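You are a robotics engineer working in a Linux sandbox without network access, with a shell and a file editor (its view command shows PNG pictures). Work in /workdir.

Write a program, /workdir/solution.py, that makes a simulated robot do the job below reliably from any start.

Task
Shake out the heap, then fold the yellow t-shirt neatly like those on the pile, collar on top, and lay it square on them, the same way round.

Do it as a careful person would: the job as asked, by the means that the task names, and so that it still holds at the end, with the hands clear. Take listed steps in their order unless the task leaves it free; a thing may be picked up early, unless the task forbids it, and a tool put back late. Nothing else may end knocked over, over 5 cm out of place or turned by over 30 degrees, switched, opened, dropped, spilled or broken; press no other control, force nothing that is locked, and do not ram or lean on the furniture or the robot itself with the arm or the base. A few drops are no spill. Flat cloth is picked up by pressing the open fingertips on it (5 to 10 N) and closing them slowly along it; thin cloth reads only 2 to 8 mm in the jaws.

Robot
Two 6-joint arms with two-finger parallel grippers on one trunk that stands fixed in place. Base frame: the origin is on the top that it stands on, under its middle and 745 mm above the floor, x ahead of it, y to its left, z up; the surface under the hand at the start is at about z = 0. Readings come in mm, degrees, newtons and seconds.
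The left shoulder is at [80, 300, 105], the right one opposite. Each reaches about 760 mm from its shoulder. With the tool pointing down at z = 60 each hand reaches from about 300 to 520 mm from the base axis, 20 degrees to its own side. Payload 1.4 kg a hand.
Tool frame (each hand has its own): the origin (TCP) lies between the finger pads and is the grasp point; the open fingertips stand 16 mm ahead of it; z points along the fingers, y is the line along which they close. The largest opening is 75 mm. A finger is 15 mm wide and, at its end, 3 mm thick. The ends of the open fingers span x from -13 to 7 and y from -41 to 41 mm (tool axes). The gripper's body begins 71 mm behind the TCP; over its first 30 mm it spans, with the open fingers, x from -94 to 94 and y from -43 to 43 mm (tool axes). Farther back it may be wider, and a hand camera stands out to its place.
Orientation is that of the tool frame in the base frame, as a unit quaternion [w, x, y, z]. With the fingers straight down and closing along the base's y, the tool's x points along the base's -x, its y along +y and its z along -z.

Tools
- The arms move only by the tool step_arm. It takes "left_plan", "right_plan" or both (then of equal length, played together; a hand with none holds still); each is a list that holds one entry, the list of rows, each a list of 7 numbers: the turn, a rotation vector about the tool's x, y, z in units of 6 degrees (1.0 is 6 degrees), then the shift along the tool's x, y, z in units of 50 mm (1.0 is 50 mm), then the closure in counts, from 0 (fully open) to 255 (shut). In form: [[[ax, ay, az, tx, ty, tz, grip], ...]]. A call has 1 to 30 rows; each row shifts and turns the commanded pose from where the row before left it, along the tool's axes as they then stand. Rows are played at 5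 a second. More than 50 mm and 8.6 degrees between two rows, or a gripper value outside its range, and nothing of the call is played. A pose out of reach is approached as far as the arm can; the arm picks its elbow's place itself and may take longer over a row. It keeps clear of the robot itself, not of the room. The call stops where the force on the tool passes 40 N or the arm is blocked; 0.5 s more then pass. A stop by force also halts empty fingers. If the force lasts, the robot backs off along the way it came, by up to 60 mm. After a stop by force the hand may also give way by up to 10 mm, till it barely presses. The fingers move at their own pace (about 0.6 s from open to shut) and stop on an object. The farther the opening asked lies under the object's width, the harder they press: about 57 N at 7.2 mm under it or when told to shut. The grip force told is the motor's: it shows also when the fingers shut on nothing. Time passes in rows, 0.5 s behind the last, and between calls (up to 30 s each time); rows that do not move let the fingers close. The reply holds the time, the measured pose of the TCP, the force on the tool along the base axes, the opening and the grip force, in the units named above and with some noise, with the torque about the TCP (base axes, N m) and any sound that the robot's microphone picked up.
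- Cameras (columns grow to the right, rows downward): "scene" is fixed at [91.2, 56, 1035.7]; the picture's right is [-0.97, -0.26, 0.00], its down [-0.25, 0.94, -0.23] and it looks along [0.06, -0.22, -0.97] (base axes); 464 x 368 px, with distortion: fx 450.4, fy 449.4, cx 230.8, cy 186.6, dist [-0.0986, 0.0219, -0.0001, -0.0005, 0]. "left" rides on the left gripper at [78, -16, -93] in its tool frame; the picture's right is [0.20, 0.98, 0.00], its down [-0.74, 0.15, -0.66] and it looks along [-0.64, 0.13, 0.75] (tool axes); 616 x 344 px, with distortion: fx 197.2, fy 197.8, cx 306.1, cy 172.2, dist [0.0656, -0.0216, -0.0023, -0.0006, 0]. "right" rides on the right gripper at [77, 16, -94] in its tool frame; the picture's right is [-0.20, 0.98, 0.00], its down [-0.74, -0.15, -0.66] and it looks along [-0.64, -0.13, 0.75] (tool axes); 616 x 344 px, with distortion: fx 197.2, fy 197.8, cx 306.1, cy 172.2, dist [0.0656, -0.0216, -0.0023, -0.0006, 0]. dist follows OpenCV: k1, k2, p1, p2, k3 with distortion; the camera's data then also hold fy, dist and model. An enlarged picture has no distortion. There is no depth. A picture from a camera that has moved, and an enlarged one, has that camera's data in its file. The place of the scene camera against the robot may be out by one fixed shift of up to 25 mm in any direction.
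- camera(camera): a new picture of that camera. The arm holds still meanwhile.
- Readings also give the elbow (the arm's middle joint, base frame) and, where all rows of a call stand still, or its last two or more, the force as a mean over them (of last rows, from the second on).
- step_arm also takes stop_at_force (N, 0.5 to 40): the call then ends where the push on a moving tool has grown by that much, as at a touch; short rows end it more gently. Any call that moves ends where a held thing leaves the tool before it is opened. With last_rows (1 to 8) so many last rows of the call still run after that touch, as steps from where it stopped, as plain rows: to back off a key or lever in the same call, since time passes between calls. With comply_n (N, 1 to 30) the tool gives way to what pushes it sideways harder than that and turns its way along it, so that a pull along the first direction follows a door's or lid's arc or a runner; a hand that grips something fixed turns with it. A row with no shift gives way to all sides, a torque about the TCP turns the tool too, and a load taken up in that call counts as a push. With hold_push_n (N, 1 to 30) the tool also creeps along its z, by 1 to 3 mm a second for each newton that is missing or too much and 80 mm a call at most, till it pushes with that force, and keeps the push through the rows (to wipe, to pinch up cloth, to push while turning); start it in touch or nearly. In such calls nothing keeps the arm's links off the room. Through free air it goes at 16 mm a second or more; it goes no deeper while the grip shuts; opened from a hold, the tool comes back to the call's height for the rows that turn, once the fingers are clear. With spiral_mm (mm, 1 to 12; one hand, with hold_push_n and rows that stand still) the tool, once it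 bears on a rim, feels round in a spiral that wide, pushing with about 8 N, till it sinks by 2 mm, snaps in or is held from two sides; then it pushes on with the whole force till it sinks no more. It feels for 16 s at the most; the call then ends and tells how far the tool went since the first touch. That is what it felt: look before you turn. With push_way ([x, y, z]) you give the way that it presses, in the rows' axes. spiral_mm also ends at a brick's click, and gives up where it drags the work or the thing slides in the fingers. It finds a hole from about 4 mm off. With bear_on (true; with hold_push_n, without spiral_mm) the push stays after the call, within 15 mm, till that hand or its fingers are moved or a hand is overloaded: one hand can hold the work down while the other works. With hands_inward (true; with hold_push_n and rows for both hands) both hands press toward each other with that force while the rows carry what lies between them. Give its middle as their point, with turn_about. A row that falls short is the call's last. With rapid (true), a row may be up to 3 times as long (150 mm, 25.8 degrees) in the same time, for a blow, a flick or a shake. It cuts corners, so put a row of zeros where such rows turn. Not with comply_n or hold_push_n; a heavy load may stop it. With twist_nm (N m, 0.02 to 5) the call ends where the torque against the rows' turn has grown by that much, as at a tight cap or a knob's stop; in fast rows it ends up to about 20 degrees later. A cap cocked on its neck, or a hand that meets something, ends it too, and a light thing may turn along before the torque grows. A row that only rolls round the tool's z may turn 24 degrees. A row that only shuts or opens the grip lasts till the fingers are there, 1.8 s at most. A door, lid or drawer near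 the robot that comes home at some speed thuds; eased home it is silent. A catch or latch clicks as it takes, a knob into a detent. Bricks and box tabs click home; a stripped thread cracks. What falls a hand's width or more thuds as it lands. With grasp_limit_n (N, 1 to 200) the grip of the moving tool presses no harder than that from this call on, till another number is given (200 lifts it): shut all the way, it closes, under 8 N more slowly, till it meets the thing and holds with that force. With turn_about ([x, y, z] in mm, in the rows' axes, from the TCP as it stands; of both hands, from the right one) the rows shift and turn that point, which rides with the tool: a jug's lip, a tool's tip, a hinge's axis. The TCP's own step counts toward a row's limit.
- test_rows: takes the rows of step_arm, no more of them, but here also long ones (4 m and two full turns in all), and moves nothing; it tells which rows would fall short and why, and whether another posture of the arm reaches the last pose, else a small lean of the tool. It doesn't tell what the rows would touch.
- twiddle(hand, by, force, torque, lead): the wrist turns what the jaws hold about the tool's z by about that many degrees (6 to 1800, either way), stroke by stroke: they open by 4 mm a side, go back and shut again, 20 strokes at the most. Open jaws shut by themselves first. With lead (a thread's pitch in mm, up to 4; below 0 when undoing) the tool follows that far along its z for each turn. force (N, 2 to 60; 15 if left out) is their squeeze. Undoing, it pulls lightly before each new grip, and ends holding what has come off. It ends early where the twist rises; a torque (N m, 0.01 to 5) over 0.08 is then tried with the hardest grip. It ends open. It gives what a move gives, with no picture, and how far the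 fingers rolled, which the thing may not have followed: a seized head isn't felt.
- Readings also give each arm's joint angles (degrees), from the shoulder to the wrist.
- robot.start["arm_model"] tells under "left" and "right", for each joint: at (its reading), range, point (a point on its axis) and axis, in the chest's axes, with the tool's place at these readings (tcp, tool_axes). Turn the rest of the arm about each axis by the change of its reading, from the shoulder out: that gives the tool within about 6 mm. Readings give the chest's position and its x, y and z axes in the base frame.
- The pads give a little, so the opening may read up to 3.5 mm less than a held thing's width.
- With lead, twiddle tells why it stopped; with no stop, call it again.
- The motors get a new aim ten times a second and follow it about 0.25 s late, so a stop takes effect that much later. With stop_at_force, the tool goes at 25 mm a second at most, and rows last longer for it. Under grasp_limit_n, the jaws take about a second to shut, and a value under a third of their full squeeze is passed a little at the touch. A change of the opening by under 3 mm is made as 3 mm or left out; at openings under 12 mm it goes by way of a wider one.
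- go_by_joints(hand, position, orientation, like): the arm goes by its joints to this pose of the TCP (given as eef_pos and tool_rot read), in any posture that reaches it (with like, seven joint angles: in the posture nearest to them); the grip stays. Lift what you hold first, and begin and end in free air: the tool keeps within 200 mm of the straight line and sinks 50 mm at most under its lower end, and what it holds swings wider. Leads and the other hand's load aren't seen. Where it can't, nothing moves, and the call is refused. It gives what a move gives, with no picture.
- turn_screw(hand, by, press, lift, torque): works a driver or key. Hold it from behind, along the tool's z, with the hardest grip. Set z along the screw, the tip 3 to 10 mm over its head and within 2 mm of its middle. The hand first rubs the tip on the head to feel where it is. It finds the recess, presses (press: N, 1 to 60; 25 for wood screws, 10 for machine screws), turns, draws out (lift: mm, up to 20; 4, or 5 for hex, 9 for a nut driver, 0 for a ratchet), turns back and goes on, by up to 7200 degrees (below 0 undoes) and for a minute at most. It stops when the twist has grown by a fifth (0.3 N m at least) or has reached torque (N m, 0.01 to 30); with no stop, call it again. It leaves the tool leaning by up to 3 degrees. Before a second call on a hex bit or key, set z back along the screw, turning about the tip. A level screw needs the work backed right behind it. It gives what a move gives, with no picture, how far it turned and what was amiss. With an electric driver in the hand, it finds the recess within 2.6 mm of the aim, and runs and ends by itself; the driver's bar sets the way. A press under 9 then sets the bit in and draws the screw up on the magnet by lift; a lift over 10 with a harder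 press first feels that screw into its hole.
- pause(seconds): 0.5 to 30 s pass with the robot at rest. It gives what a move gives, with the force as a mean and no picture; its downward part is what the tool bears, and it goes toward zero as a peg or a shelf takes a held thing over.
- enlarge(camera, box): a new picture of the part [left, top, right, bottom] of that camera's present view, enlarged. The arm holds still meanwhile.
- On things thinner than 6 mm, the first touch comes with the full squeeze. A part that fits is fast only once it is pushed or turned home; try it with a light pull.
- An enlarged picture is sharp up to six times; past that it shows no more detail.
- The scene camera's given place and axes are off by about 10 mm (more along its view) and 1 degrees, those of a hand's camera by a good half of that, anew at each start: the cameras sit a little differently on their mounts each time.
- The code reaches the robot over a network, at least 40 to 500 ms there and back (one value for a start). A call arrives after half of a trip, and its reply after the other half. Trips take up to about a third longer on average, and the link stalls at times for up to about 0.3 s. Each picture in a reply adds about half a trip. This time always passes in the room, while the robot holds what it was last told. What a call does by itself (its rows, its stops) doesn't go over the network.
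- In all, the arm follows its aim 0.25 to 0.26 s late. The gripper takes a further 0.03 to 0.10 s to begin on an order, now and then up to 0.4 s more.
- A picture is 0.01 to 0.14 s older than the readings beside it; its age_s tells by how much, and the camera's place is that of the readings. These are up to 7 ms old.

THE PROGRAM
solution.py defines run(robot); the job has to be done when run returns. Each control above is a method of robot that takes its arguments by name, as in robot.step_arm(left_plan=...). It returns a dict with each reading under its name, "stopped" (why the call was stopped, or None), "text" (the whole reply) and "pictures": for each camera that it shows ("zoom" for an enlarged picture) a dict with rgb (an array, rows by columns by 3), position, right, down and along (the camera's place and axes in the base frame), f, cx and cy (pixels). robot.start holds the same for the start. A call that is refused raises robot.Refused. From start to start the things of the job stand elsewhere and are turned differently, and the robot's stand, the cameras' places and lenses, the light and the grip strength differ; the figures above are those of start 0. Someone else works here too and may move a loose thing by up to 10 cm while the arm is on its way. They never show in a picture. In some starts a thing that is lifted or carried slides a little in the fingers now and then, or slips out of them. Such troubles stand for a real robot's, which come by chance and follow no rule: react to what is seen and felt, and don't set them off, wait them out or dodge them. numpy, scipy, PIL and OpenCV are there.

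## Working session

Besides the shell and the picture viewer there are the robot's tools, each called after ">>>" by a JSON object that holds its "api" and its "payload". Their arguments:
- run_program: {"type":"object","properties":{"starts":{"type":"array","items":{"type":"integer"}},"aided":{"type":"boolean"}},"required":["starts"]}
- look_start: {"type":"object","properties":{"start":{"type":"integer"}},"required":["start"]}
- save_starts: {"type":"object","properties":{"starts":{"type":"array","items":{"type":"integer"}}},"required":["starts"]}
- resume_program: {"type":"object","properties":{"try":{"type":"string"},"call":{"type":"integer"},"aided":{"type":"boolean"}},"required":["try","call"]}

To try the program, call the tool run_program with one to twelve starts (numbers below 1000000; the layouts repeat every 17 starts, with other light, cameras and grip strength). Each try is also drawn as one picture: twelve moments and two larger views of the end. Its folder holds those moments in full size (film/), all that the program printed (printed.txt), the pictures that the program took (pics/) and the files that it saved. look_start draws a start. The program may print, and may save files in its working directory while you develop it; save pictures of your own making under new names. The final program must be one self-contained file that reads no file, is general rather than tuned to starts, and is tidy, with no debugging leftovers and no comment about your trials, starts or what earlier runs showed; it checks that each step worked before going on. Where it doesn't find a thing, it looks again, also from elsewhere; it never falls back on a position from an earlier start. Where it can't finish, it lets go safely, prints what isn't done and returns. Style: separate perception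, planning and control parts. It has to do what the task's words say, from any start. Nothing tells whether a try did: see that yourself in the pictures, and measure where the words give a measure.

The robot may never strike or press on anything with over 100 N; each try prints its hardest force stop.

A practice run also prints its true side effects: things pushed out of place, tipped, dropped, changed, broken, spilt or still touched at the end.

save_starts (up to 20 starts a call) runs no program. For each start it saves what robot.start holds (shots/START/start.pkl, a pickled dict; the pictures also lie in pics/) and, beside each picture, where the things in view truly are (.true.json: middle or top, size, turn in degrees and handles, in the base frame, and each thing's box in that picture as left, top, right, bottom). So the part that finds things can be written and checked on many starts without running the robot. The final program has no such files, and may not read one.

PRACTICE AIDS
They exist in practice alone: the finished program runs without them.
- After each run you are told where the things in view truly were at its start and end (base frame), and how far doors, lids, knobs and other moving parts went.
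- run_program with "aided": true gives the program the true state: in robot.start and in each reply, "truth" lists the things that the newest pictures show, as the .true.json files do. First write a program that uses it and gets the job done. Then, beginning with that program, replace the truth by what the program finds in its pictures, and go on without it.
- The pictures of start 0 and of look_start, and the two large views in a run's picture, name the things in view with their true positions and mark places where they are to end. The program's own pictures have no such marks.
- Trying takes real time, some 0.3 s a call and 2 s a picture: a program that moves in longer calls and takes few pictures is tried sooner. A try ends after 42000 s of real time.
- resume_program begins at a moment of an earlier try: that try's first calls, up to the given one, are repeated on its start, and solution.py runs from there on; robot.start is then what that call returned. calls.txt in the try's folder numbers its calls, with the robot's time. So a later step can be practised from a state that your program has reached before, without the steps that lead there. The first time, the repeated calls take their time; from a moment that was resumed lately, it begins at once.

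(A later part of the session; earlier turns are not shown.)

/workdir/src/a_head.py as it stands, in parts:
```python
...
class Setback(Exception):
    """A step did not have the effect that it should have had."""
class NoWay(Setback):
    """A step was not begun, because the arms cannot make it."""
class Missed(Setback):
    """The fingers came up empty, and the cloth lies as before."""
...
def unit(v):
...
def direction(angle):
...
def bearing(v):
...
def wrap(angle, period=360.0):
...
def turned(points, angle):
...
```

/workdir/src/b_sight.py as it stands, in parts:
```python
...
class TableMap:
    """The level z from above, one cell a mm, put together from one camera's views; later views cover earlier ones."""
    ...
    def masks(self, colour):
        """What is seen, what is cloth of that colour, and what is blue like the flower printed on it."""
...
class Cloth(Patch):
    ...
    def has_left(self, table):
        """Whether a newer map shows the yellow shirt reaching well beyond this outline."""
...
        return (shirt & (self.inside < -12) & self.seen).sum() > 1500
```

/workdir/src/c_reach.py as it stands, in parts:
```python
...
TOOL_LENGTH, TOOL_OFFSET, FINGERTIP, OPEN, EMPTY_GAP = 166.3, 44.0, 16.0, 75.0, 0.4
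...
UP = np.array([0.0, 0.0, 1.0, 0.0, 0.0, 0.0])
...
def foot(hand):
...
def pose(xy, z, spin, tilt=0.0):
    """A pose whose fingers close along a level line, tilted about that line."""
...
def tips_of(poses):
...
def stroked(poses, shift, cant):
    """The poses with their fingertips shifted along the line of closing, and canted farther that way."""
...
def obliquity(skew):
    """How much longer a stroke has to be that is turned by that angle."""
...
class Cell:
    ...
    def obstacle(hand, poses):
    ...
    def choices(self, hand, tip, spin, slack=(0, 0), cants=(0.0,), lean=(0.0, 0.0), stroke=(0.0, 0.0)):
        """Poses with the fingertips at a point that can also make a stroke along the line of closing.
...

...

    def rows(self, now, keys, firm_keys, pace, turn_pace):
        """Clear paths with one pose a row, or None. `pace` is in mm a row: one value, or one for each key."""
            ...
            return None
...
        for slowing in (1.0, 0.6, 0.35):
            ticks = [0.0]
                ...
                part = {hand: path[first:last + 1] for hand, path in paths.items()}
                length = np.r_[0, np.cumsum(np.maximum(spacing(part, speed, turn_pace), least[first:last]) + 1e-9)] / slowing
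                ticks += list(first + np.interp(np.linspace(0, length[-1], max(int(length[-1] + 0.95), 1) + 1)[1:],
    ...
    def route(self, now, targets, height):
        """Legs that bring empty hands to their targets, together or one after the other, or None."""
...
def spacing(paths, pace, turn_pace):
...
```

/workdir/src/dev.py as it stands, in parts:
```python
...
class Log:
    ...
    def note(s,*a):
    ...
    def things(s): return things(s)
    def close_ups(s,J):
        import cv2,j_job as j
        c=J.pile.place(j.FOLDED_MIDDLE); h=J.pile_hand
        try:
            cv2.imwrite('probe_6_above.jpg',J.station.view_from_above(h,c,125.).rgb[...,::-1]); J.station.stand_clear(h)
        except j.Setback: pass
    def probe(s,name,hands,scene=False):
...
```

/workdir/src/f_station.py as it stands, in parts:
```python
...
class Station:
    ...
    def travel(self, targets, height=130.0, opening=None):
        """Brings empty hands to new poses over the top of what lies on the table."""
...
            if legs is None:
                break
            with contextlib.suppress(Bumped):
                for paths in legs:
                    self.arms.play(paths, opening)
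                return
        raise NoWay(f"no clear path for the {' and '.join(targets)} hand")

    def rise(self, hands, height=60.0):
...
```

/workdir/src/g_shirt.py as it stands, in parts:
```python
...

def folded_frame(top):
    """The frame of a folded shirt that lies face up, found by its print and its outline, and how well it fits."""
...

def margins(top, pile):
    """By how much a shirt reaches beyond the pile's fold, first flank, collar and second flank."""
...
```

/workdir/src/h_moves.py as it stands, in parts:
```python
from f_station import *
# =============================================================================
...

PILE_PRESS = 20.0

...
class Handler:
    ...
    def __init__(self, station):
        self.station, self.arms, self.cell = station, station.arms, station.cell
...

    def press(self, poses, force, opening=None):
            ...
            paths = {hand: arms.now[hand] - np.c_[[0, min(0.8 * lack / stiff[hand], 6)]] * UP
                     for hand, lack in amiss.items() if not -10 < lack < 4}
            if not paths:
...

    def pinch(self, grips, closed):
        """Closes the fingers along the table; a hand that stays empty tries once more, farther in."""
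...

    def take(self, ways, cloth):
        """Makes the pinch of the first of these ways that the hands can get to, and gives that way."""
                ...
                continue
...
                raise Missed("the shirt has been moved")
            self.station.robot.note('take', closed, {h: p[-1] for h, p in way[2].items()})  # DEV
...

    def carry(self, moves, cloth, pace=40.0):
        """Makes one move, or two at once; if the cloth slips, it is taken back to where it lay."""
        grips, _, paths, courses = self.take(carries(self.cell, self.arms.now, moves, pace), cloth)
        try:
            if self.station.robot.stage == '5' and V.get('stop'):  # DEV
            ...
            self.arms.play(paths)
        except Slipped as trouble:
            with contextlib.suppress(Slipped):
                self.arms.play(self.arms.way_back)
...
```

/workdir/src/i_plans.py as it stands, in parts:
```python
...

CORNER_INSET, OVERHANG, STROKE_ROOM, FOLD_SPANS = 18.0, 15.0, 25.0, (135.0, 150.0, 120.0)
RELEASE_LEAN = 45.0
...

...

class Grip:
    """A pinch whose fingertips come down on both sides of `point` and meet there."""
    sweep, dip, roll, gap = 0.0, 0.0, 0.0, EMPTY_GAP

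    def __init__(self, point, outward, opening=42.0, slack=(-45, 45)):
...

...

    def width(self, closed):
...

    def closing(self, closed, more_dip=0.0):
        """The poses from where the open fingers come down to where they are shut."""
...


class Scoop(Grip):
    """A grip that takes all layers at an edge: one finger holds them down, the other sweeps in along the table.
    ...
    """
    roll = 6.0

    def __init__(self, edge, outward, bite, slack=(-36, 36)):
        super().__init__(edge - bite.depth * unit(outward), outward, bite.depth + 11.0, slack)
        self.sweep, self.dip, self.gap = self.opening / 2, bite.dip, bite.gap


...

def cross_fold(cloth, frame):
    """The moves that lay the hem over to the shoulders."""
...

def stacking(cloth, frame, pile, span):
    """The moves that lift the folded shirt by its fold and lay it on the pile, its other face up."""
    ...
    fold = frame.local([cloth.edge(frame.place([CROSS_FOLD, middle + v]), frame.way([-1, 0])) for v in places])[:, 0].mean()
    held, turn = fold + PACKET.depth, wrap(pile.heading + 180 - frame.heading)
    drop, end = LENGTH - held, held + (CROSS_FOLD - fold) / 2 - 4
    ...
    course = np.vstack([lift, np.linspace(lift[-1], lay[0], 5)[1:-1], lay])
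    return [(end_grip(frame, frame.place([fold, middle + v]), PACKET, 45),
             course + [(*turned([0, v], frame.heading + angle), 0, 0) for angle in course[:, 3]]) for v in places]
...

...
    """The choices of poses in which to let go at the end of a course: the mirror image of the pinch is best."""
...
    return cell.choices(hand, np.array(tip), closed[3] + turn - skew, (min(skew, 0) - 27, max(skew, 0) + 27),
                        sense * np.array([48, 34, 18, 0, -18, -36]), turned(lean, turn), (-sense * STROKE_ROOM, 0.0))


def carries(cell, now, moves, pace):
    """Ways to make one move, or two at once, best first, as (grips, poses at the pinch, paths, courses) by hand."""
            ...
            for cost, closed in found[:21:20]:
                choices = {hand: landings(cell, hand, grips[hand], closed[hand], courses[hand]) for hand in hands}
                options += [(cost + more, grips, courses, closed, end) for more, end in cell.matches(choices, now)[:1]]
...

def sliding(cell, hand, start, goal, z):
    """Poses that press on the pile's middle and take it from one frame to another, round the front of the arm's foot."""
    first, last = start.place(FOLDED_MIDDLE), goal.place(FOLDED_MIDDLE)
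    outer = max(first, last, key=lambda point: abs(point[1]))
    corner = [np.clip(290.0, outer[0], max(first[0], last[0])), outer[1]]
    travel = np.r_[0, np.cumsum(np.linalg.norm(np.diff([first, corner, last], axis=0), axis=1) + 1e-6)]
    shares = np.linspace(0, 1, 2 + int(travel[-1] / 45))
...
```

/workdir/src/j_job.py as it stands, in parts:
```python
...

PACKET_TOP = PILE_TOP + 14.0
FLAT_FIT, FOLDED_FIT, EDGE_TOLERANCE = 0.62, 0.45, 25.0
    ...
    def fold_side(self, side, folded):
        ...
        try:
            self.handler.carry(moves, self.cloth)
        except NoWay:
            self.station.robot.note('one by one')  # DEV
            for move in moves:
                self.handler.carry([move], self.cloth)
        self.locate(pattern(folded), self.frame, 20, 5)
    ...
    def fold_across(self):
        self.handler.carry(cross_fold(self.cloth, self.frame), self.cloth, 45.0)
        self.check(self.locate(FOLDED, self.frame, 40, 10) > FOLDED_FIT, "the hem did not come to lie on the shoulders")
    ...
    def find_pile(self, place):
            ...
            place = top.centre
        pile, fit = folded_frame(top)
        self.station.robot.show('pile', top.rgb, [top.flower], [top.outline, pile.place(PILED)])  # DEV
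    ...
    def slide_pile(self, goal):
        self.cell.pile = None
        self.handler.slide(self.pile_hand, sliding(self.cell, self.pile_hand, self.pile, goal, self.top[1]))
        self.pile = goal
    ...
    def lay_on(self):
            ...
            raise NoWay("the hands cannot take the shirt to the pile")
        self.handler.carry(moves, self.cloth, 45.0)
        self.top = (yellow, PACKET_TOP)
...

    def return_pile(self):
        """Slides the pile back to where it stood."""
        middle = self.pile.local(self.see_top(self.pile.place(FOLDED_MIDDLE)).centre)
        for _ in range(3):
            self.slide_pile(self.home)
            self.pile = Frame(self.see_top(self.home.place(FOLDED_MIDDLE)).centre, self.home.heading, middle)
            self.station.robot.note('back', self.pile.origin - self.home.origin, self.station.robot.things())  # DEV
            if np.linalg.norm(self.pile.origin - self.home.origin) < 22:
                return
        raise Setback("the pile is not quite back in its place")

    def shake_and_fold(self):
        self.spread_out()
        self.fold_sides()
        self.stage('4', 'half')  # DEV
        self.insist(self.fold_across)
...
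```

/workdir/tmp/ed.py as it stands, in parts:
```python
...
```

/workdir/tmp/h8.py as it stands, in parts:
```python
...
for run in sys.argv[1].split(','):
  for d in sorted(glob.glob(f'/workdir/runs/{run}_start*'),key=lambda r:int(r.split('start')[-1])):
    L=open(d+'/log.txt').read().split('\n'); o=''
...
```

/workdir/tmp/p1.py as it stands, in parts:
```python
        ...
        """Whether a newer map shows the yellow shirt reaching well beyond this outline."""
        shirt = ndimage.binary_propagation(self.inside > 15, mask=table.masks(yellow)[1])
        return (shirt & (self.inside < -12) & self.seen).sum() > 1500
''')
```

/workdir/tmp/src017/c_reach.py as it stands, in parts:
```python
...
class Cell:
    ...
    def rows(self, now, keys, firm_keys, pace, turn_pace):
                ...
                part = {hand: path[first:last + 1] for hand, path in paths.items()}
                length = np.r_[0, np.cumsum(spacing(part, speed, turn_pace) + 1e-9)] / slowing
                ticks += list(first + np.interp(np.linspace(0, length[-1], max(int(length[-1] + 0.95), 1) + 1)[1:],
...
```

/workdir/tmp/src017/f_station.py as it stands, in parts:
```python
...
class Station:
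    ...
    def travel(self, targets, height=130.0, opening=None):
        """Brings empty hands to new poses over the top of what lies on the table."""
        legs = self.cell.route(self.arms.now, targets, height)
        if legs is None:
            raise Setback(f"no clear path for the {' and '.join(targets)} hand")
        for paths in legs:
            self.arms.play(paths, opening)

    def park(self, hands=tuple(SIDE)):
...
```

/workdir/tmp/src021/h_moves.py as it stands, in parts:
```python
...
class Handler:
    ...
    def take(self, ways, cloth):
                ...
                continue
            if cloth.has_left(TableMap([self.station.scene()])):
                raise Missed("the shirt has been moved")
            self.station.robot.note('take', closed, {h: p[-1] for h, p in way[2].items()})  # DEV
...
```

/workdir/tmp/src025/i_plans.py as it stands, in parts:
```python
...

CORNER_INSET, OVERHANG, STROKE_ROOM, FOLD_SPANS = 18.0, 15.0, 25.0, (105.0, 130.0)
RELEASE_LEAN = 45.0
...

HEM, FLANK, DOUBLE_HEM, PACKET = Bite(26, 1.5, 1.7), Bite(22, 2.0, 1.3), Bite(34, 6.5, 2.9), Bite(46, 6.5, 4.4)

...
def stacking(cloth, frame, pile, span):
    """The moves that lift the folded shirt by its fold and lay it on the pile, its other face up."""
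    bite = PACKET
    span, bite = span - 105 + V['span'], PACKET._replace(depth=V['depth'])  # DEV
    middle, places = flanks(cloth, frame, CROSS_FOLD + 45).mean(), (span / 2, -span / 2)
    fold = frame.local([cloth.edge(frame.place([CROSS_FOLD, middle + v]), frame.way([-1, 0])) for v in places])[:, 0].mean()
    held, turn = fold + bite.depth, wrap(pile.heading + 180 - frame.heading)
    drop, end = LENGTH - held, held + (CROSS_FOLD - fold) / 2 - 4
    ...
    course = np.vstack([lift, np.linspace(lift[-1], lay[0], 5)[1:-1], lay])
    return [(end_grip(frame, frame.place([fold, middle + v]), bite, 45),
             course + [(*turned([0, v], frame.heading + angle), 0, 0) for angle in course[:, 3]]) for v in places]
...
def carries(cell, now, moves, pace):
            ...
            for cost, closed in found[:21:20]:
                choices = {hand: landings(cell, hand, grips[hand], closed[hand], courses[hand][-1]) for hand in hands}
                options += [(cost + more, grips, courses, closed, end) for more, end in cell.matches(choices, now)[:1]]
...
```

```bash
cd /workdir/tmp && cat > x.py <<'E'
from ed import *
# slow down where the arms are close
sub('c_reach','''    def rows(self, now, keys, firm_keys, pace, turn_pace):''','''    def caution(self, now, paths):
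        """For each step of the paths, 0 where the arms are far apart, rising to 1 where they pass closely."""
        left, right = (self.obstacle(hand, paths.get(hand, now[hand][None]))[0] for hand in SIDE)
        gap = (np.linalg.norm(left[:, :, None] - right[:, None], axis=-1) - BALL_RADII[:, None] - BALL_RADII).min((1, 2))
        return np.interp(np.minimum(gap[1:], gap[:-1]), [ARM_GAP + 10, ARM_GAP + 45], [1, 0])

    def rows(self, now, keys, firm_keys, pace, turn_pace):''')
sub('c_reach','''        for slowing in (1.0, 0.6, 0.35):''','''        least = self.caution(now, paths) * spacing(paths, 32.0, 10.0)
        for slowing in (1.0, 0.6, 0.35):''')
sub('c_reach','''np.cumsum(spacing(part, speed, turn_pace) + 1e-9)] / slowing''','''np.cumsum(np.maximum(spacing(part, speed, turn_pace), least[first:last]) + 1e-9)] / slowing''')
# travel survives a bump
sub('f_station','''        legs = self.cell.route(self.arms.now, targets, height)
        if legs is None:
            raise NoWay(f"no clear path for the {' and '.join(targets)} hand")
        for paths in legs:
            self.arms.play(paths, opening)
''','''        for more in (0.0, 60.0):
            legs = self.cell.route(self.arms.now, targets, height + more)
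            if legs is None:
                break
            with contextlib.suppress(Bumped):
                for paths in legs:
                    self.arms.play(paths, opening)
                return
        raise NoWay(f"no clear path for the {' and '.join(targets)} hand")
''')
# moved check: well-lit cloth only
sub('b_sight','''        shirt = ndimage.binary_propagation(self.inside > 15, mask=table.masks(yellow)[1])
''','''        fabric, brightness = table.masks(yellow)[1], table.rgb.max(-1)
        fabric &= brightness > 0.5 * np.median(brightness[fabric | (self.inside > 15)])
        shirt = ndimage.binary_propagation(self.inside > 15, mask=fabric)
''')
sub('h_moves','''        self.station, self.arms, self.cell = station, station.arms, station.cell
''','''        self.station, self.arms, self.cell = station, station.arms, station.cell
        self.alarmed = False
''')
sub('h_moves','''            if cloth.has_left(TableMap([self.station.scene()])):
''','''            self.alarmed = not self.alarmed and cloth.has_left(TableMap([self.station.scene()]))
            if self.alarmed:
''')
# scoop: dip is a height
part('i_plans','''    def width(self, closed):''','''class Scoop''','''    def widening(self, closed):
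        """How much farther the fingers must open to pass the edge when the pinch ends in this pose."""
        return obliquity(closed[3] - bearing(self.outward) - 90) if self.sweep else 1.0

    def width(self, closed):
        return min(self.opening * self.widening(closed), OPEN)

    def closing(self, closed, more_dip=0.0):
        """The poses from where the open fingers come down to where they are shut."""
        sense, sweep = self.sense(closed[3]), self.sweep * self.widening(closed)
        cants = (self.dip + more_dip + self.roll * (1 - CLOSING[:, 2:])) / self.widening(closed)
        poses = stroked(np.tile(closed, (len(CLOSING), 1)), sense * sweep * CLOSING[:, 1:2], sense * (self.dip + self.roll - cants))
        return poses + sweep * np.radians(cants[0]) * CLOSING[:, :1] * UP


''')
sub('i_plans','Bite(34, 6.5, 2.9), Bite(46, 6.5, 4.4)','Bite(34, 6.0, 2.9), Bite(35, 6.5, 5.4)')
sub('i_plans','(105.0, 130.0)','(135.0, 150.0, 120.0)')
sub('i_plans','''    bite = PACKET
    span, bite = span - 105 + V['span'], PACKET._replace(depth=V['depth'])  # DEV
''','')
sub('i_plans','held, turn = fold + bite.depth,','held, turn = fold + PACKET.depth,')
sub('i_plans','frame.place([fold, middle + v]), bite, 45)','frame.place([fold, middle + v]), PACKET, 45)')
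part('i_plans','def landings(','def carries(','''def landings(cell, hand, grip, closed, course):
    """The choices of poses in which to let go at the end of a course: the mirror image of the pinch is best."""
    *tip, turn = course[-1]
    back = unit(grip.point - course[0, :2])
    sense, skew = grip.sense(closed[3]), round(2 * wrap(closed[3] - bearing(back) - 90, 180))
    lean = closed[4:] + (RELEASE_LEAN - closed[4:] @ back) * back
    return cell.choices(hand, np.array(tip), closed[3] + turn - skew, (min(skew, 0) - 27, max(skew, 0) + 27),
                        sense * np.array([48, 34, 18, 0, -18, -36]), turned(lean, turn), (-sense * STROKE_ROOM, 0.0))


''')
sub('i_plans','closed[hand], courses[hand][-1]) for hand in hands}','closed[hand], courses[hand]) for hand in hands}')
E
python x.py
```

```text
(no output)
```

```bash
cd /workdir/tmp && cat > x.py <<'E'
from ed import *
sub('i_plans','''    sweep, dip, roll, gap = 0.0, 0.0, 0.0, EMPTY_GAP
''','''    sweep, dip, roll, skid, gap = 0.0, 0.0, 0.0, 0.0, EMPTY_GAP
''')
sub('i_plans','''        return poses + sweep * np.radians(cants[0]) * CLOSING[:, :1] * UP
''','''        poses[:, :2] -= self.skid * (closed[4:] @ direction(closed[3])) * direction(closed[3])
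        return poses + sweep * np.radians(cants[0]) * CLOSING[:, :1] * UP
''')
sub('i_plans','''    roll = 6.0

    def __init__(self, edge, outward, bite, slack=(-36, 36)):
        super().__init__(edge - bite.depth * unit(outward), outward, bite.depth + 11.0, slack)
        self.sweep, self.dip, self.gap = self.opening / 2, bite.dip, bite.gap
''','''    roll, run_up = 6.0, 11.0

    def __init__(self, edge, outward, bite, slack=(-36, 36)):
        super().__init__(edge - bite.depth * unit(outward), outward, bite.depth + self.run_up, slack)
        self.sweep, self.dip, self.gap = self.opening / 2, bite.dip, bite.gap


class SlantScoop(Scoop):
    """A scoop that meets its edge aslant, and so must allow for the mm that the fingertips skid for each degree of tilt."""
    run_up, skid = 17.0, 0.25
''')
sub('i_plans','''HEM, FLANK, DOUBLE_HEM, PACKET = Bite(26, 1.5, 1.7), Bite(22, 2.0, 1.3), Bite(34, 6.0, 2.9), Bite(35, 6.5, 5.4)''',
'''HEM, FLANK, PACKET = Bite(26, 1.5, 1.7), Bite(22, 2.0, 1.3), Bite(35, 6.5, 5.4)
DOUBLE_HEM, DOUBLE_FLANK = Bite(34, 6.0, 2.9), Bite(30, 4.5, 2.9)''')
part('i_plans','def cross_fold(','def stacking(','''def flank_grip(cloth, frame, side):
    """A grip near the hem that sweeps in aslant over the folded flank."""
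    edge = cloth.edge(frame.place([22, side * SIDE_FOLD]), frame.way([0, side]), 4.0, 30.0)
    return SlantScoop(edge, frame.way([-1, side]), DOUBLE_FLANK, side * np.array([9, -18]))


def cross_folds(cloth, frame):
    """Pairs of moves that lay the hem over to the shoulders and draw it taut, the best for the shirt's heading first."""
    places = flanks(cloth, frame, 35.0) - [CORNER_INSET, -CORNER_INSET]
    at_hem = [end_grip(frame, cloth.edge(frame.place([0, v]), frame.way([-1, 0])), DOUBLE_HEM, 63) for v in places]
    options = [(at_hem, 3.0), ([flank_grip(cloth, frame, side) for side in (1, -1)], 8.0)]
    for grips, spread in options[::1 if abs(frame.heading) < 45 else -1]:
        held = frame.local([grip.point for grip in grips])
        half = np.ptp(held[:, 1]) / 2 + spread
        yield [fold_over(grip, frame.place([FOLDED_HEM - u, side * half]), 17.0) for grip, u, side in zip(grips, held[:, 0], (1, -1))]


''')
part('h_moves','    def pinch(self','    def take(self','''    def lag(self, hand, grip):
        """How far the fingertips trail their aim in the direction of the grip's sweep, as a shift that would make up for it."""
        aim = self.arms.now[hand]
        inward = -grip.sense(aim[3]) * direction(aim[3] + 90)
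        return (tips_of(aim) - tips_of(self.arms.measured(hand)))[:2] @ inward, np.r_[inward, np.zeros(4)]

    def shut(self, grips, paths, opening):
        """Shuts the fingers along the paths; where the sweeping one sticks to the table, it is eased until it slides."""
        arms, scoops = self.arms, [hand for hand in paths if grips[hand].sweep]
        paths = {hand: path - path[0] + arms.now[hand] for hand, path in paths.items()}
        before = {hand: self.lag(hand, grips[hand])[0] for hand in scoops}
        arms.play({hand: path[:3] for hand, path in paths.items()}, {hand: opening[hand] * CLOSING[1:3, 0] for hand in paths})
        for _ in range(3):
            easing = {}
            for hand in scoops:
                lag, inward = self.lag(hand, grips[hand])
                short = lag - before[hand] - (arms.now[hand] - paths[hand][2]) @ inward
                self.station.robot.note('mid', hand, round(before[hand], 1), round(lag, 1), 'short', round(short, 1), arms.force(hand), arms.gap(hand))  # DEV
                if short > STUCK:
                    rise = 0.35 * max(arms.force(hand)[2], 6) / stiffness(hand, arms.now[hand])
                    easing[hand] = arms.now[hand] + np.c_[[0, 0.7, 1]] * rise * UP + np.c_[[0, 0, 0.4]] * short * inward
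            if not easing:
                break
            arms.play(easing)
        if scoops: self.station.robot.probe('mid', scoops)  # DEV
        fade = np.linspace(1, [0, 0, 0.5, 0, 0, 0], len(CLOSING) - 2)
        arms.play({hand: path[2:] + fade * (arms.now[hand] - path[2]) for hand, path in paths.items()},
                  {hand: opening[hand] * CLOSING[3:, 0] for hand in paths})

    def pinch(self, grips, closed):
        """Closes the fingers along the table; a hand that gets too few layers tries once more, farther in."""
        arms, hands = self.arms, list(grips)
        paths = {hand: grip.closing(closed[hand]) for hand, grip in grips.items()}
        opening = {hand: grip.width(closed[hand]) for hand, grip in grips.items()}
        middle = np.mean([grip.point for grip in grips.values()], 0)
        for force in (11.0, 13.0):
            landing = {hand: paths[hand][0] for hand in hands}
            if force > 11:
                arms.grip({hand: max(arms.gap(hand), 12.0) for hand in hands})
                self.station.rise(hands, 25.0)
                self.hover(landing, opening, 0.0)
            self.press(landing, force)
            with contextlib.suppress(Bumped):
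                self.shut(grips, {hand: paths[hand] for hand in hands}, opening)
            for hand in hands:
                grip = grips[hand]
                self.station.robot.note('pinched', hand, type(grip).__name__, round(grip.opening), 'lag', round(self.lag(hand, grip)[0], 1), 'gap', arms.gap(hand), tips_of(arms.measured(hand)) - np.r_[grip.point, 0])  # DEV
                inward = 4 * unit(middle - grip.point) - 5 * grip.outward
                more_dip = (2.0 if arms.holds(hand) else -2.0) * (grip.dip > 0)
                paths[hand] = grip.closing(closed[hand] + np.r_[inward, np.zeros(4)], more_dip)
                opening[hand] += 12.0
            hands = [hand for hand in hands if not arms.holds(hand) or arms.gap(hand) < grips[hand].gap]
            if not hands:
                return
        if any(not arms.holds(hand) or arms.gap(hand) < 0.6 * grips[hand].gap for hand in hands):
            self.let_go({hand: grip.outward for hand, grip in grips.items()})
            raise Missed("the fingers did not catch the cloth")

''')
sub('h_moves','PILE_PRESS = 20.0','PILE_PRESS, STUCK = 22.0, 14.0')
sub('h_moves','if not -10 < lack < 4}','if not -5 < lack < 3.5}')
sub('h_moves','''    def carry(self, moves, cloth, pace=40.0):
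        """Makes one move, or two at once; if the cloth slips, it is taken back to where it lay."""
        grips, _, paths, courses = self.take(carries(self.cell, self.arms.now, moves, pace), cloth)
''','''    def carry(self, options, cloth, pace=40.0):
        """Makes the first set of simultaneous moves that can be made; if the cloth slips, it is taken back to where it lay."""
        grips, _, paths, courses = self.take((way for moves in options for way in carries(self.cell, self.arms.now, moves, pace)), cloth)
''')
sub('h_moves','''        except Slipped as trouble:
            with contextlib.suppress(Slipped):''','''        except (Slipped, Bumped) as trouble:
            with contextlib.suppress(Slipped, Bumped):''')
sub('j_job','self.handler.carry(moves, self.cloth)\n','self.handler.carry([moves], self.cloth)\n')
sub('j_job','self.handler.carry([move], self.cloth)','self.handler.carry([[move]], self.cloth)')
sub('j_job','cross_fold(self.cloth','cross_folds(self.cloth')
sub('j_job','self.handler.carry(moves, self.cloth, 45.0)','self.handler.carry([moves], self.cloth, 45.0)')
E
python x.py; cat ../src/d_calib.py | head -60; cat dry.sh fake.py
```

```text
from b_sight import *
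from c_reach import *
# =============================================================================
# Perception: calibration of the arms and the scene camera
# =============================================================================

SHUT_FINGERS = np.array([(x, side * y, z) for side in (-1, 1) for x, y, z in
                         ((7, 2.0, 16), (-5, 2.0, 16), (7, 10.0, -14), (-35, 3.0, -14))])
OPEN_FINGERS = np.array([[7.0, -39.0, 16.0], [7.0, 39.0, 16.0]])


def find_fingertips(zoom, tcp, axes):
    """The pixel where the shut fingers end, found by their sharp outline near the expected place, or None."""
    expected = zoom.pixels(tcp + FINGERTIP * axes[:, 2])
    corners = zoom.pixels(tcp + SHUT_FINGERS @ axes.T) - expected
    hull = cv2.convexHull(corners.astype(np.float32), returnPoints=False).ravel()
    light = np.log(zoom.rgb.max(-1).astype(np.float32) + 10)
    slope = np.stack(np.gradient(cv2.GaussianBlur(light, (0, 0), 1.3) - cv2.GaussianBlur(light, (0, 0), 4.0))[::-1], -1)
    edges = []
    for ends in zip(hull, np.roll(hull, -1)):
        front, rear = sorted(ends, key=lambda k: -SHUT_FINGERS[k, 2])
        edge = corners[rear] - corners[front]
        if SHUT_FINGERS[front, 2] > 0 and np.linalg.norm(edge) > 8:
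            outward = turned(unit(edge), 90)
            outward *= np.sign(outward @ (corners[front] - corners.mean(0)))
            rise = np.pad(np.tanh(slope @ outward / 0.04), 250)
            lines = [250 + np.linspace(corners[front], corners[front] + turned(edge, swing), 12)[1:-1]
                     for swing in range(-9, 10, 3)]
            edges.append(np.max([np.mean([rise[v:v + zoom.size[1], u:u + zoom.size[0]] for u, v in line.round().astype(int)], 0)
                                 for line in lines], 0))
    score = np.mean(edges, 0) + np.min(edges, 0)
    distance = np.linalg.norm(np.stack(np.indices(score.shape)[::-1], -1) - expected, axis=-1)
    score[distance > 75 * zoom.focal[0] / np.linalg.norm(tcp - zoom.position)] = 0
    return np.array(np.unravel_index(score.argmax(), score.shape)[::-1], float) if score.max() > 1.05 else None


def find_own_fingertips(views):
    """The pixels where the open fingers end in their hand's pictures, in which they alone stay in place."""
    light = np.mean([np.log(cv2.GaussianBlur(view.rgb.max(-1).astype(np.float32), (0, 0), 0.7) + 10) for view in views], 0)
    shade, pixels = light - ndimage.grey_closing(light, (1, 41)), []
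    for u, v in views[0].pixels(OPEN_FINGERS).round().astype(int) - [40, 38]:
        window = shade[v:v + 85, u:u + 80]
        finger = largest_patch(window < np.percentile(window, 3) / 2)
        top = (finger.sum(1) >= 2).argmax()
        pixels.append([u + np.flatnonzero(finger[top]).mean(), v + top - 0.5])
    return np.array(pixels)


def find_edges(view, points, outward):
    """Pixels on the shirt's edge near where these points of it should show, and which of them were clearly found."""
    expected = view.pixels(points)
    across = view.pixels(points + np.cross(outward, [0, 0, 1])) - expected
    across = turned(across, 90) / np.maximum(np.linalg.norm(across, axis=1, keepdims=True), 1e-6)
    across *= np.sign(dot(across, view.pixels(points + outward) - expected))[:, None]
    lines = (expected[:, None] + np.arange(-26, 26.5, 0.5)[:, None] * across[:, None]).astype(np.float32)
    rgb = cv2.remap(cv2.GaussianBlur(view.rgb, (0, 0), 0.8), lines, None, cv2.INTER_LINEAR).astype(float)
    tint = (rgb[..., :2].min(-1) - rgb[..., 2]) / (rgb.max(-1) + 20)
    rows, at = np.arange(len(points)), ndimage.gaussian_filter1d(tint, 2.5, axis=1, order=1)[:, 8:-8].argmin(1) + 8
    pixels = lines[rows, at]
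    sharp = tint[rows, at + 8] < np.minimum(tint[rows, at - 8] - 0.12, 0.22)
cd /workdir; a=("$@"); n=$(( (${#a[@]}+1)/2 )); (python tmp/fake.py ${a[@]:0:n} > tmp/o1.txt 2>&1 & python tmp/fake.py ${a[@]:n} > tmp/o2.txt 2>&1; wait); cat tmp/o1.txt tmp/o2.txt | cut -c1-330
for s in "$@"; do grep -v "lies folded\|^ *$" tmp/f_start$s/out.txt | sed "s/^/$s /" | cut -c1-200; done
import sys,os,pickle,json,time,importlib.util,numpy as np
from scipy.spatial.transform import Rotation
class Fake:
    class Refused(Exception): pass
    def __init__(s,n):
        n=n if os.path.exists(f'/workdir/shots/{n}') else n%17
        s.start=pickle.load(open(f'/workdir/shots/{n}/start.pkl','rb')); s.start['truth']=json.load(open(f'/workdir/shots/{n}/pics/000_scene.true.json'))['things']; s.r=dict(s.start); s.r['text']=''
    def step_arm(s,rapid=False,**kw):
        s.r=dict(s.r); s.r['pictures']={}; s.r['stopped']=None
        for h in ('left','right'):
            if h+'_plan' not in kw: continue
            p=np.array(s.r[h+'_eef_pos']);R=Rotation.from_quat(s.r[h+'_tool_rot'],scalar_first=True); rows=np.array(kw[h+'_plan'][0]); assert len(rows)<=30
            for w in rows:
                assert np.linalg.norm(w[:3])*6<=8.6*(3 if rapid else 1) and np.linalg.norm(w[3:6])<=(3 if rapid else 1),w
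                p=p+R.apply(w[3:6]*50);R=R*Rotation.from_rotvec(w[:3]*6,degrees=True)
            if 'stop_at_force' in kw and (p+R.apply([0,0,16]))[2]<0: p[2]-=(p+R.apply([0,0,16]))[2]-1; s.r['stopped']='stopped in row 3'
            s.r[h+'_eef_pos']=p.tolist();s.r[h+'_tool_rot']=R.as_quat(scalar_first=True).tolist();s.r[h+'_finger_gap']=max(5,round(75*(1-w[6]/255),1))
            s.r[h+'_contact_force']=[0,0,max(0,3*(-(p+R.apply([0,0,16]))[2]))]
        s.r['time_s']=round(s.r['time_s']+0.6+0.2*len(rows),1); return s.r
    def go_by_joints(s,**k): return s.r
    def pause(s,seconds): return s.r
    def camera(s,camera): return dict(text='',stopped=None,truth=s.start['truth'],pictures={camera:s.start['pictures'][camera]})
    def enlarge(s,camera,box): return dict(text='',stopped=None,truth=s.start['truth'],pictures={'zoom':s.start['pictures'][camera]})
if __name__=='__main__':
    sp=importlib.util.spec_from_file_location('sol','/workdir/solution.py');m=importlib.util.module_from_spec(sp);sp.loader.exec_module(m)
    for n in map(int,sys.argv[1:]):
        d=f'/workdir/tmp/f_start{n}';os.system('rm -rf '+d);os.makedirs(d,exist_ok=True);os.chdir(d);f=Fake(n);t=time.time()
        so=sys.stdout;sys.stdout=open('out.txt','w');m.run(f);sys.stdout=so
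        L=open('log.txt').read(); print(n,'sim',f.r['time_s'],'cpu',round(time.time()-t,1),[l.strip()[:110] for l in L.strip().split('\n') if 'solution.py' in l or 'Error' in l or 'etback' in l])
```

```bash
cd /workdir/tmp && cat > x.py <<'E'
from ed import *
sub('h_moves','''                grip = grips[hand]
                self.station.robot.note('pinched', hand, type(grip).__name__, round(grip.opening), 'lag', round(self.lag(hand, grip)[0], 1),''','''                grip, lag = grips[hand], self.lag(hand, grips[hand])[0]
                self.station.robot.note('pinched', hand, type(grip).__name__, round(grip.opening), 'lag', round(lag, 1),''')
sub('h_moves','more_dip = (2.0 if arms.holds(hand) else -2.0) * (grip.dip > 0)','more_dip = np.clip((12 - lag) / 4, -2.5, 2.5) * (grip.dip > 0)')
part('g_shirt','def folded_frame','def margins','''def folded_frame(top, guess=None):
    """The frame of a folded shirt that lies face up, by its outline and its print or a guess, and how well it fits."""
    if top.flower is not None:
        return match(top, PILED, Frame(top.flower, 0.0, FLOWER), 10, 180, FLOWER)
    if guess is None:
        raise Setback("the print of the folded shirt does not show")
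    return match(top, PILED, Frame(top.centre, guess.heading, FOLDED_MIDDLE), 20, 30)


''')
sub('j_job','pile, fit = folded_frame(top)','pile, fit = folded_frame(top, self.pile)')
sub('j_job','PACKET_TOP = PILE_TOP + 14.0','PACKET_TOP, SLIP_ON_BOARD = PILE_TOP + 28.0, 10.0')
sub('j_job','self.pile, goal, self.top[1]))','self.pile, goal, min(self.top[1], PILE_TOP + 12)))')
part('j_job','    def return_pile','    def shake_and_fold','''    def return_pile(self):
        """Slides the pile back; the shirts stop a little short, since they may have slipped ahead on their board."""
        middle = self.pile.local(self.see_top(self.pile.place(FOLDED_MIDDLE)).centre)
        goal = Frame(self.home.origin + SLIP_ON_BOARD * unit(slide_corner(self.home, self.pile) - self.home.place(FOLDED_MIDDLE)
                                                             - [0, self.cell.open_side]), self.home.heading)
        for _ in range(3):
            self.slide_pile(goal)
            self.pile = Frame(self.see_top(goal.place(FOLDED_MIDDLE)).centre, goal.heading, middle)
            self.station.robot.note('back', self.pile.origin - goal.origin, self.station.robot.things())  # DEV
            if np.linalg.norm(self.pile.origin - goal.origin) < 22:
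                self.station.robot.close_ups(self, 'home')  # DEV
                return
        raise Setback("the pile is not quite back in its place")

''')
sub('i_plans','''def sliding(cell, hand, start, goal, z):
    """Poses that press on the pile's middle and take it from one frame to another, round the front of the arm's foot."""
    first, last = start.place(FOLDED_MIDDLE), goal.place(FOLDED_MIDDLE)
    outer = max(first, last, key=lambda point: abs(point[1]))
    corner = [np.clip(290.0, outer[0], max(first[0], last[0])), outer[1]]
''','''def slide_corner(start, goal):
    """Where the pile's middle turns on its way round the front of the arm's foot."""
    ends = [frame.place(FOLDED_MIDDLE) for frame in (start, goal)]
    outer = max(ends, key=lambda point: abs(point[1]))
    return np.array([np.clip(290.0, outer[0], max(ends[0][0], ends[1][0])), outer[1]])


def sliding(cell, hand, start, goal, z):
    """Poses that press on the pile's middle and take it from one frame to another."""
    first, corner, last = start.place(FOLDED_MIDDLE), slide_corner(start, goal), goal.place(FOLDED_MIDDLE)
''')
sub('dev','''    def close_ups(s,J):
        import cv2,j_job as j
        c=J.pile.place(j.FOLDED_MIDDLE); h=J.pile_hand
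        try:
            cv2.imwrite('probe_6_above.jpg',J.station.view_from_above(h,c,125.).rgb[...,::-1]); J.station.stand_clear(h)
''','''    def close_ups(s,J,name='above'):
        import cv2,j_job as j
        c=J.pile.place(j.FOLDED_MIDDLE); h=J.pile_hand
        try:
            v=J.station.view_from_above(h,c,125.); s.keep('view',name,v)
            cv2.imwrite(f'probe_6_{name}.jpg',v.rgb[...,::-1]); name=='above' and J.station.stand_clear(h)
''')
E
python x.py; python - <<'E'
import sys; sys.path.insert(0,'/workdir/src')
from dev import stream
R=stream('/workdir/runs/025_start3/recs.pkl')
for t in [r for r in R if r[3].get('truth')][-1][3]['truth']: print(t)
E
```

```text
{'name': 'yellow t-shirt', 'centre': [396.0, 175.0, 61.0], 'corners': [[305.0, 77.0, 70.0], [496.0, 71.0, 58.0], [487.0, 284.0, 29.0], [303.0, 260.0, 70.0]], 'top_z': 86.0, 'own_corners': [[488.0, 246.0, 56.0], [475.0, 122.0, 57.0], [423.0, 172.0, 65.0], [475.0, 180.0, 55.0]], 'lies_open': 0.3, 'neck': [509.0, 175.0, 51.0]}
{'name': 'folded pink t-shirt', 'centre': [403.0, 160.0, 39.0], 'size': [189.0, 229.0, 21.0], 'yaw': -93.0, 'tilt': 0, 'foot_top_z': [29.0, 50.0]}
{'name': 'folded green t-shirt', 'centre': [413.0, 160.0, 18.0], 'size': [189.0, 229.0, 21.0], 'yaw': -95.0, 'tilt': 0, 'foot_top_z': [6.0, 30.0]}
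{'name': 'shirt board', 'centre': [408.0, 165.0, 4.0], 'size': [220.0, 270.0, 8.0], 'yaw': -94.0, 'tilt': 0, 'foot_top_z': [0.0, 8.0]}
```

```bash
cd /workdir/tmp && cat > tc.py <<'E'
# tc.py RUNS : true corners of the yellow shirt in the pink shirt's frame (a towards collar, b to the left; pink spans +-114.5, +-94.5)
import sys,glob; from lm import *
for run in sys.argv[1].split(','):
  for d in sorted(glob.glob(f'/workdir/runs/{run}_start*'),key=lambda r:int(r.split('start')[-1])):
    last=None; out=[]
    for r in stream(d+'/recs.pkl'):
        T={t['name'][7:10]:t for t in r[3].get('truth') or []}
        if 't-s' in T and 'pin' in T and np.linalg.norm(np.subtract(T['t-s']['centre'],T['pin']['centre'])[:2])<70:
            y,p=T['t-s'],T['pin']; F=Frame(np.array(p['centre'][:2]),p['yaw']+90); C=np.c_[F.local(np.array(y['corners'])[:,:2]),np.array(y['corners'])[:,2]]
            C=C[np.argsort(np.arctan2(C[:,1],C[:,0]))]
            s=f"c {F.local(y['centre'][:2]).round()} neck {F.local(y['neck'][:2]).round()} top {y['top_z']:.0f} corners "+' '.join(str(c.round().astype(int)) for c in C)+f" W {C[3,1]-C[0,1]:.0f}/{C[2,1]-C[1,1]:.0f} at {p['centre'][:2]}"
            out.append(s)
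    for s in ([out[0],out[-1]] if out and out[0].split(' at')[1]!=out[-1].split(' at')[1] else out[-1:]): print(run,d.split('start')[-1].rjust(2),' '.join(s.split()))
E
python tc.py 021,022,025
```

```text
021  0 c [-58. 5.] neck [-5. 3.] top 144 corners [-123 -91 46] [ 7 -86 105] [ 20 96 119] [-142 93 61] W 184/182 at [390.0, -270.0]
021  0 c [-18. 7.] neck [80. 1.] top 87 corners [-99 -87 55] [ 73 -85 73] [93 90 51] [-102 98 52] W 185/175 at [353.0, -616.0]
021  1 c [-33. 19.] neck [ 56. -19.] top 109 corners [-127 -43 73] [ 74 -85 70] [65 78 74] [-96 111 84] W 154/162 at [383.0, -241.0]
021  1 c [-37. 19.] neck [84. -8.] top 96 corners [-132 -42 67] [ 68 -83 52] [86 65 53] [-101 111 80] W 153/148 at [399.0, -579.0]
021  5 c [-65. 2.] neck [-25. 1.] top 158 corners [-139 -88 39] [ -5 -90 133] [ -7 99 116] [-130 86 64] W 175/189 at [370.0, -259.0]
021  5 c [-11. 2.] neck [84. 3.] top 87 corners [-99 -91 62] [102 -80 56] [96 92 60] [-101 96 62] W 187/172 at [311.0, -473.0]
021  6 c [-58. -21.] neck [ 42. -55.] top 113 corners [-153 -134 16] [ 74 -74 62] [37 87 69] [-206 10 3] W 145/161 at [398.0, 155.0]
021  6 c [-57. -21.] neck [ 98. -22.] top 90 corners [-144 -141 14] [114 -57 73] [59 81 56] [-196 3 5] W 144/138 at [195.0, 584.0]
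021 12 c [-56. 7.] neck [-18. -2.] top 115 corners [-169 -61 71] [ 50 -106 65] [39 87 66] [-70 108 62] W 169/193 at [356.0, -348.0]
021 12 c [-60. 5.] neck [-22. -12.] top 105 corners [-160 -80 55] [ 62 -118 44] [67 49 57] [-75 110 60] W 190/167 at [310.0, -562.0]
022  2 c [-43. 4.] neck [-8. -3.] top 137 corners [-118 -82 59] [ 29 -88 99] [26 88 85] [-131 95 62] W 177/176 at [360.0, -262.0]
022  2 c [-8. 3.] neck [81. -3.] top 90 corners [-99 -76 64] [ 79 -96 67] [108 82 54] [-94 100 67] W 176/178 at [312.0, -522.0]
022  6 c [-57. 24.] neck [-42. -25.] top 149 corners [-118 -46 62] [ 13 -61 127] [-20 88 112] [-117 117 52] W 163/149 at [406.0, 202.0]
022  6 c [-10. 29.] neck [81. 0.] top 96 corners [-95 -55 64] [ 93 -47 51] [86 86 51] [-80 120 51] W 174/132 at [200.0, 573.0]
022  7 c [-27. 19.] neck [ 2. -49.] top 134 corners [-89 -60 68] [ 45 -86 100] [25 93 99] [-96 127 58] W 186/179 at [438.0, 192.0]
022  7 c [12. 23.] neck [108. -28.] top 84 corners [-72 -67 63] [121 -65 49] [121 85 57] [-62 129 45] W 197/150 at [179.0, 684.0]
022  9 c [ 0. 25.] neck [ 56. -33.] top 94 corners [-89 -56 63] [ 82 -88 67] [81 82 65] [-64 134 55] W 190/170 at [422.0, 225.0]
022  9 c [ 8. 28.] neck [ 99. -18.] top 87 corners [-82 -60 58] [110 -67 71] [110 83 79] [-64 132 47] W 191/150 at [61.0, 594.0]
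022 10 c [-22. 15.] neck [ 41. -39.] top 114 corners [-112 -34 93] [ 53 -78 60] [58 92 54] [-75 111 40] W 145/170 at [416.0, 170.0]
022 10 c [-22. 21.] neck [ 81. -17.] top 115 corners [-111 -32 105] [ 96 -47 59] [104 72 59] [-73 118 41] W 150/119 at [116.0, 611.0]
022 12 c [-38. 3.] neck [ 2. -5.] top 140 corners [-107 -90 71] [ 37 -84 106] [33 93 98] [-116 94 52] W 184/177 at [385.0, -250.0]
022 12 c [-3. 7.] neck [91. -5.] top 89 corners [-77 -82 58] [ 80 -97 64] [122 72 48] [-88 104 62] W 187/169 at [335.0, -559.0]
022 15 c [-63. -25.] neck [-34. -93.] top 136 corners [-125 -110 46] [ 25 -93 93] [ 28 86 117] [-146 42 33] W 151/179 at [377.0, -272.0]
022 15 c [-28. -31.] neck [ 2. -104.] top 97 corners [ -96 -116 50] [ 95 -93 59] [108 94 51] [-137 9 66] W 126/187 at [400.0, -445.0]
022 16 c [-28. 45.] neck [27. -8.] top 103 corners [-80 -31 63] [ 67 -67 64] [-15 156 20] [-107 193 6] W 224/224 at [404.0, 185.0]
022 16 c [-25. 46.] neck [63. -8.] top 95 corners [-82 -30 66] [ 83 -66 56] [ 73 104 44] [-99 194 4] W 224/170 at [167.0, 595.0]
025  0 c [-13. 3.] neck [114. 2.] top 95 corners [-96 -72 71] [127 -52 49] [ 79 107 51] [-110 70 78] W 142/159 at [385.0, -238.0]
025  3 c [-8. 15.] neck [105. 21.] top 86 corners [-94 -88 70] [ 98 -84 58] [ 77 128 29] [-105 95 70] W 183/212 at [403.0, 160.0]
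025  4 c [-7. 2.] neck [113. -10.] top 90 corners [-100 -82 80] [100 -98 60] [ 92 106 38] [-101 88 74] W 170/204 at [409.0, 178.0]
025  6 c [-8. 2.] neck [111. 12.] top 91 corners [-88 -87 72] [107 -78 56] [ 89 105 59] [-101 69 75] W 156/183 at [403.0, 139.0]
025  7 c [-11. -7.] neck [ 90. -12.] top 106 corners [-90 -70 88] [ 93 -90 76] [77 93 67] [-79 78 89] W 149/182 at [407.0, 82.0]
025  7 c [-12. -7.] neck [ 92. -15.] top 99 corners [-99 -76 73] [ 93 -94 75] [82 89 64] [-98 73 75] W 149/183 at [402.0, 75.0]
025  9 c [-4. -0.] neck [112. -24.] top 87 corners [-95 -84 72] [110 -93 66] [103 84 51] [-104 80 67] W 164/178 at [428.0, 123.0]
025 14 c [-7. 7.] neck [101. 6.] top 88 corners [-101 -77 78] [ 84 -107 54] [ 88 106 54] [-99 84 70] W 161/212 at [404.0, 153.0]
025 15 c [-7. 4.] neck [113. 7.] top 112 corners [-72 -75 88] [112 -73 50] [95 83 59] [-48 91 65] W 166/156 at [373.0, -239.0]
025 15 c [-10. 4.] neck [113. 6.] top 96 corners [-86 -80 56] [113 -73 51] [96 83 58] [-92 79 74] W 159/156 at [374.0, -239.0]
```

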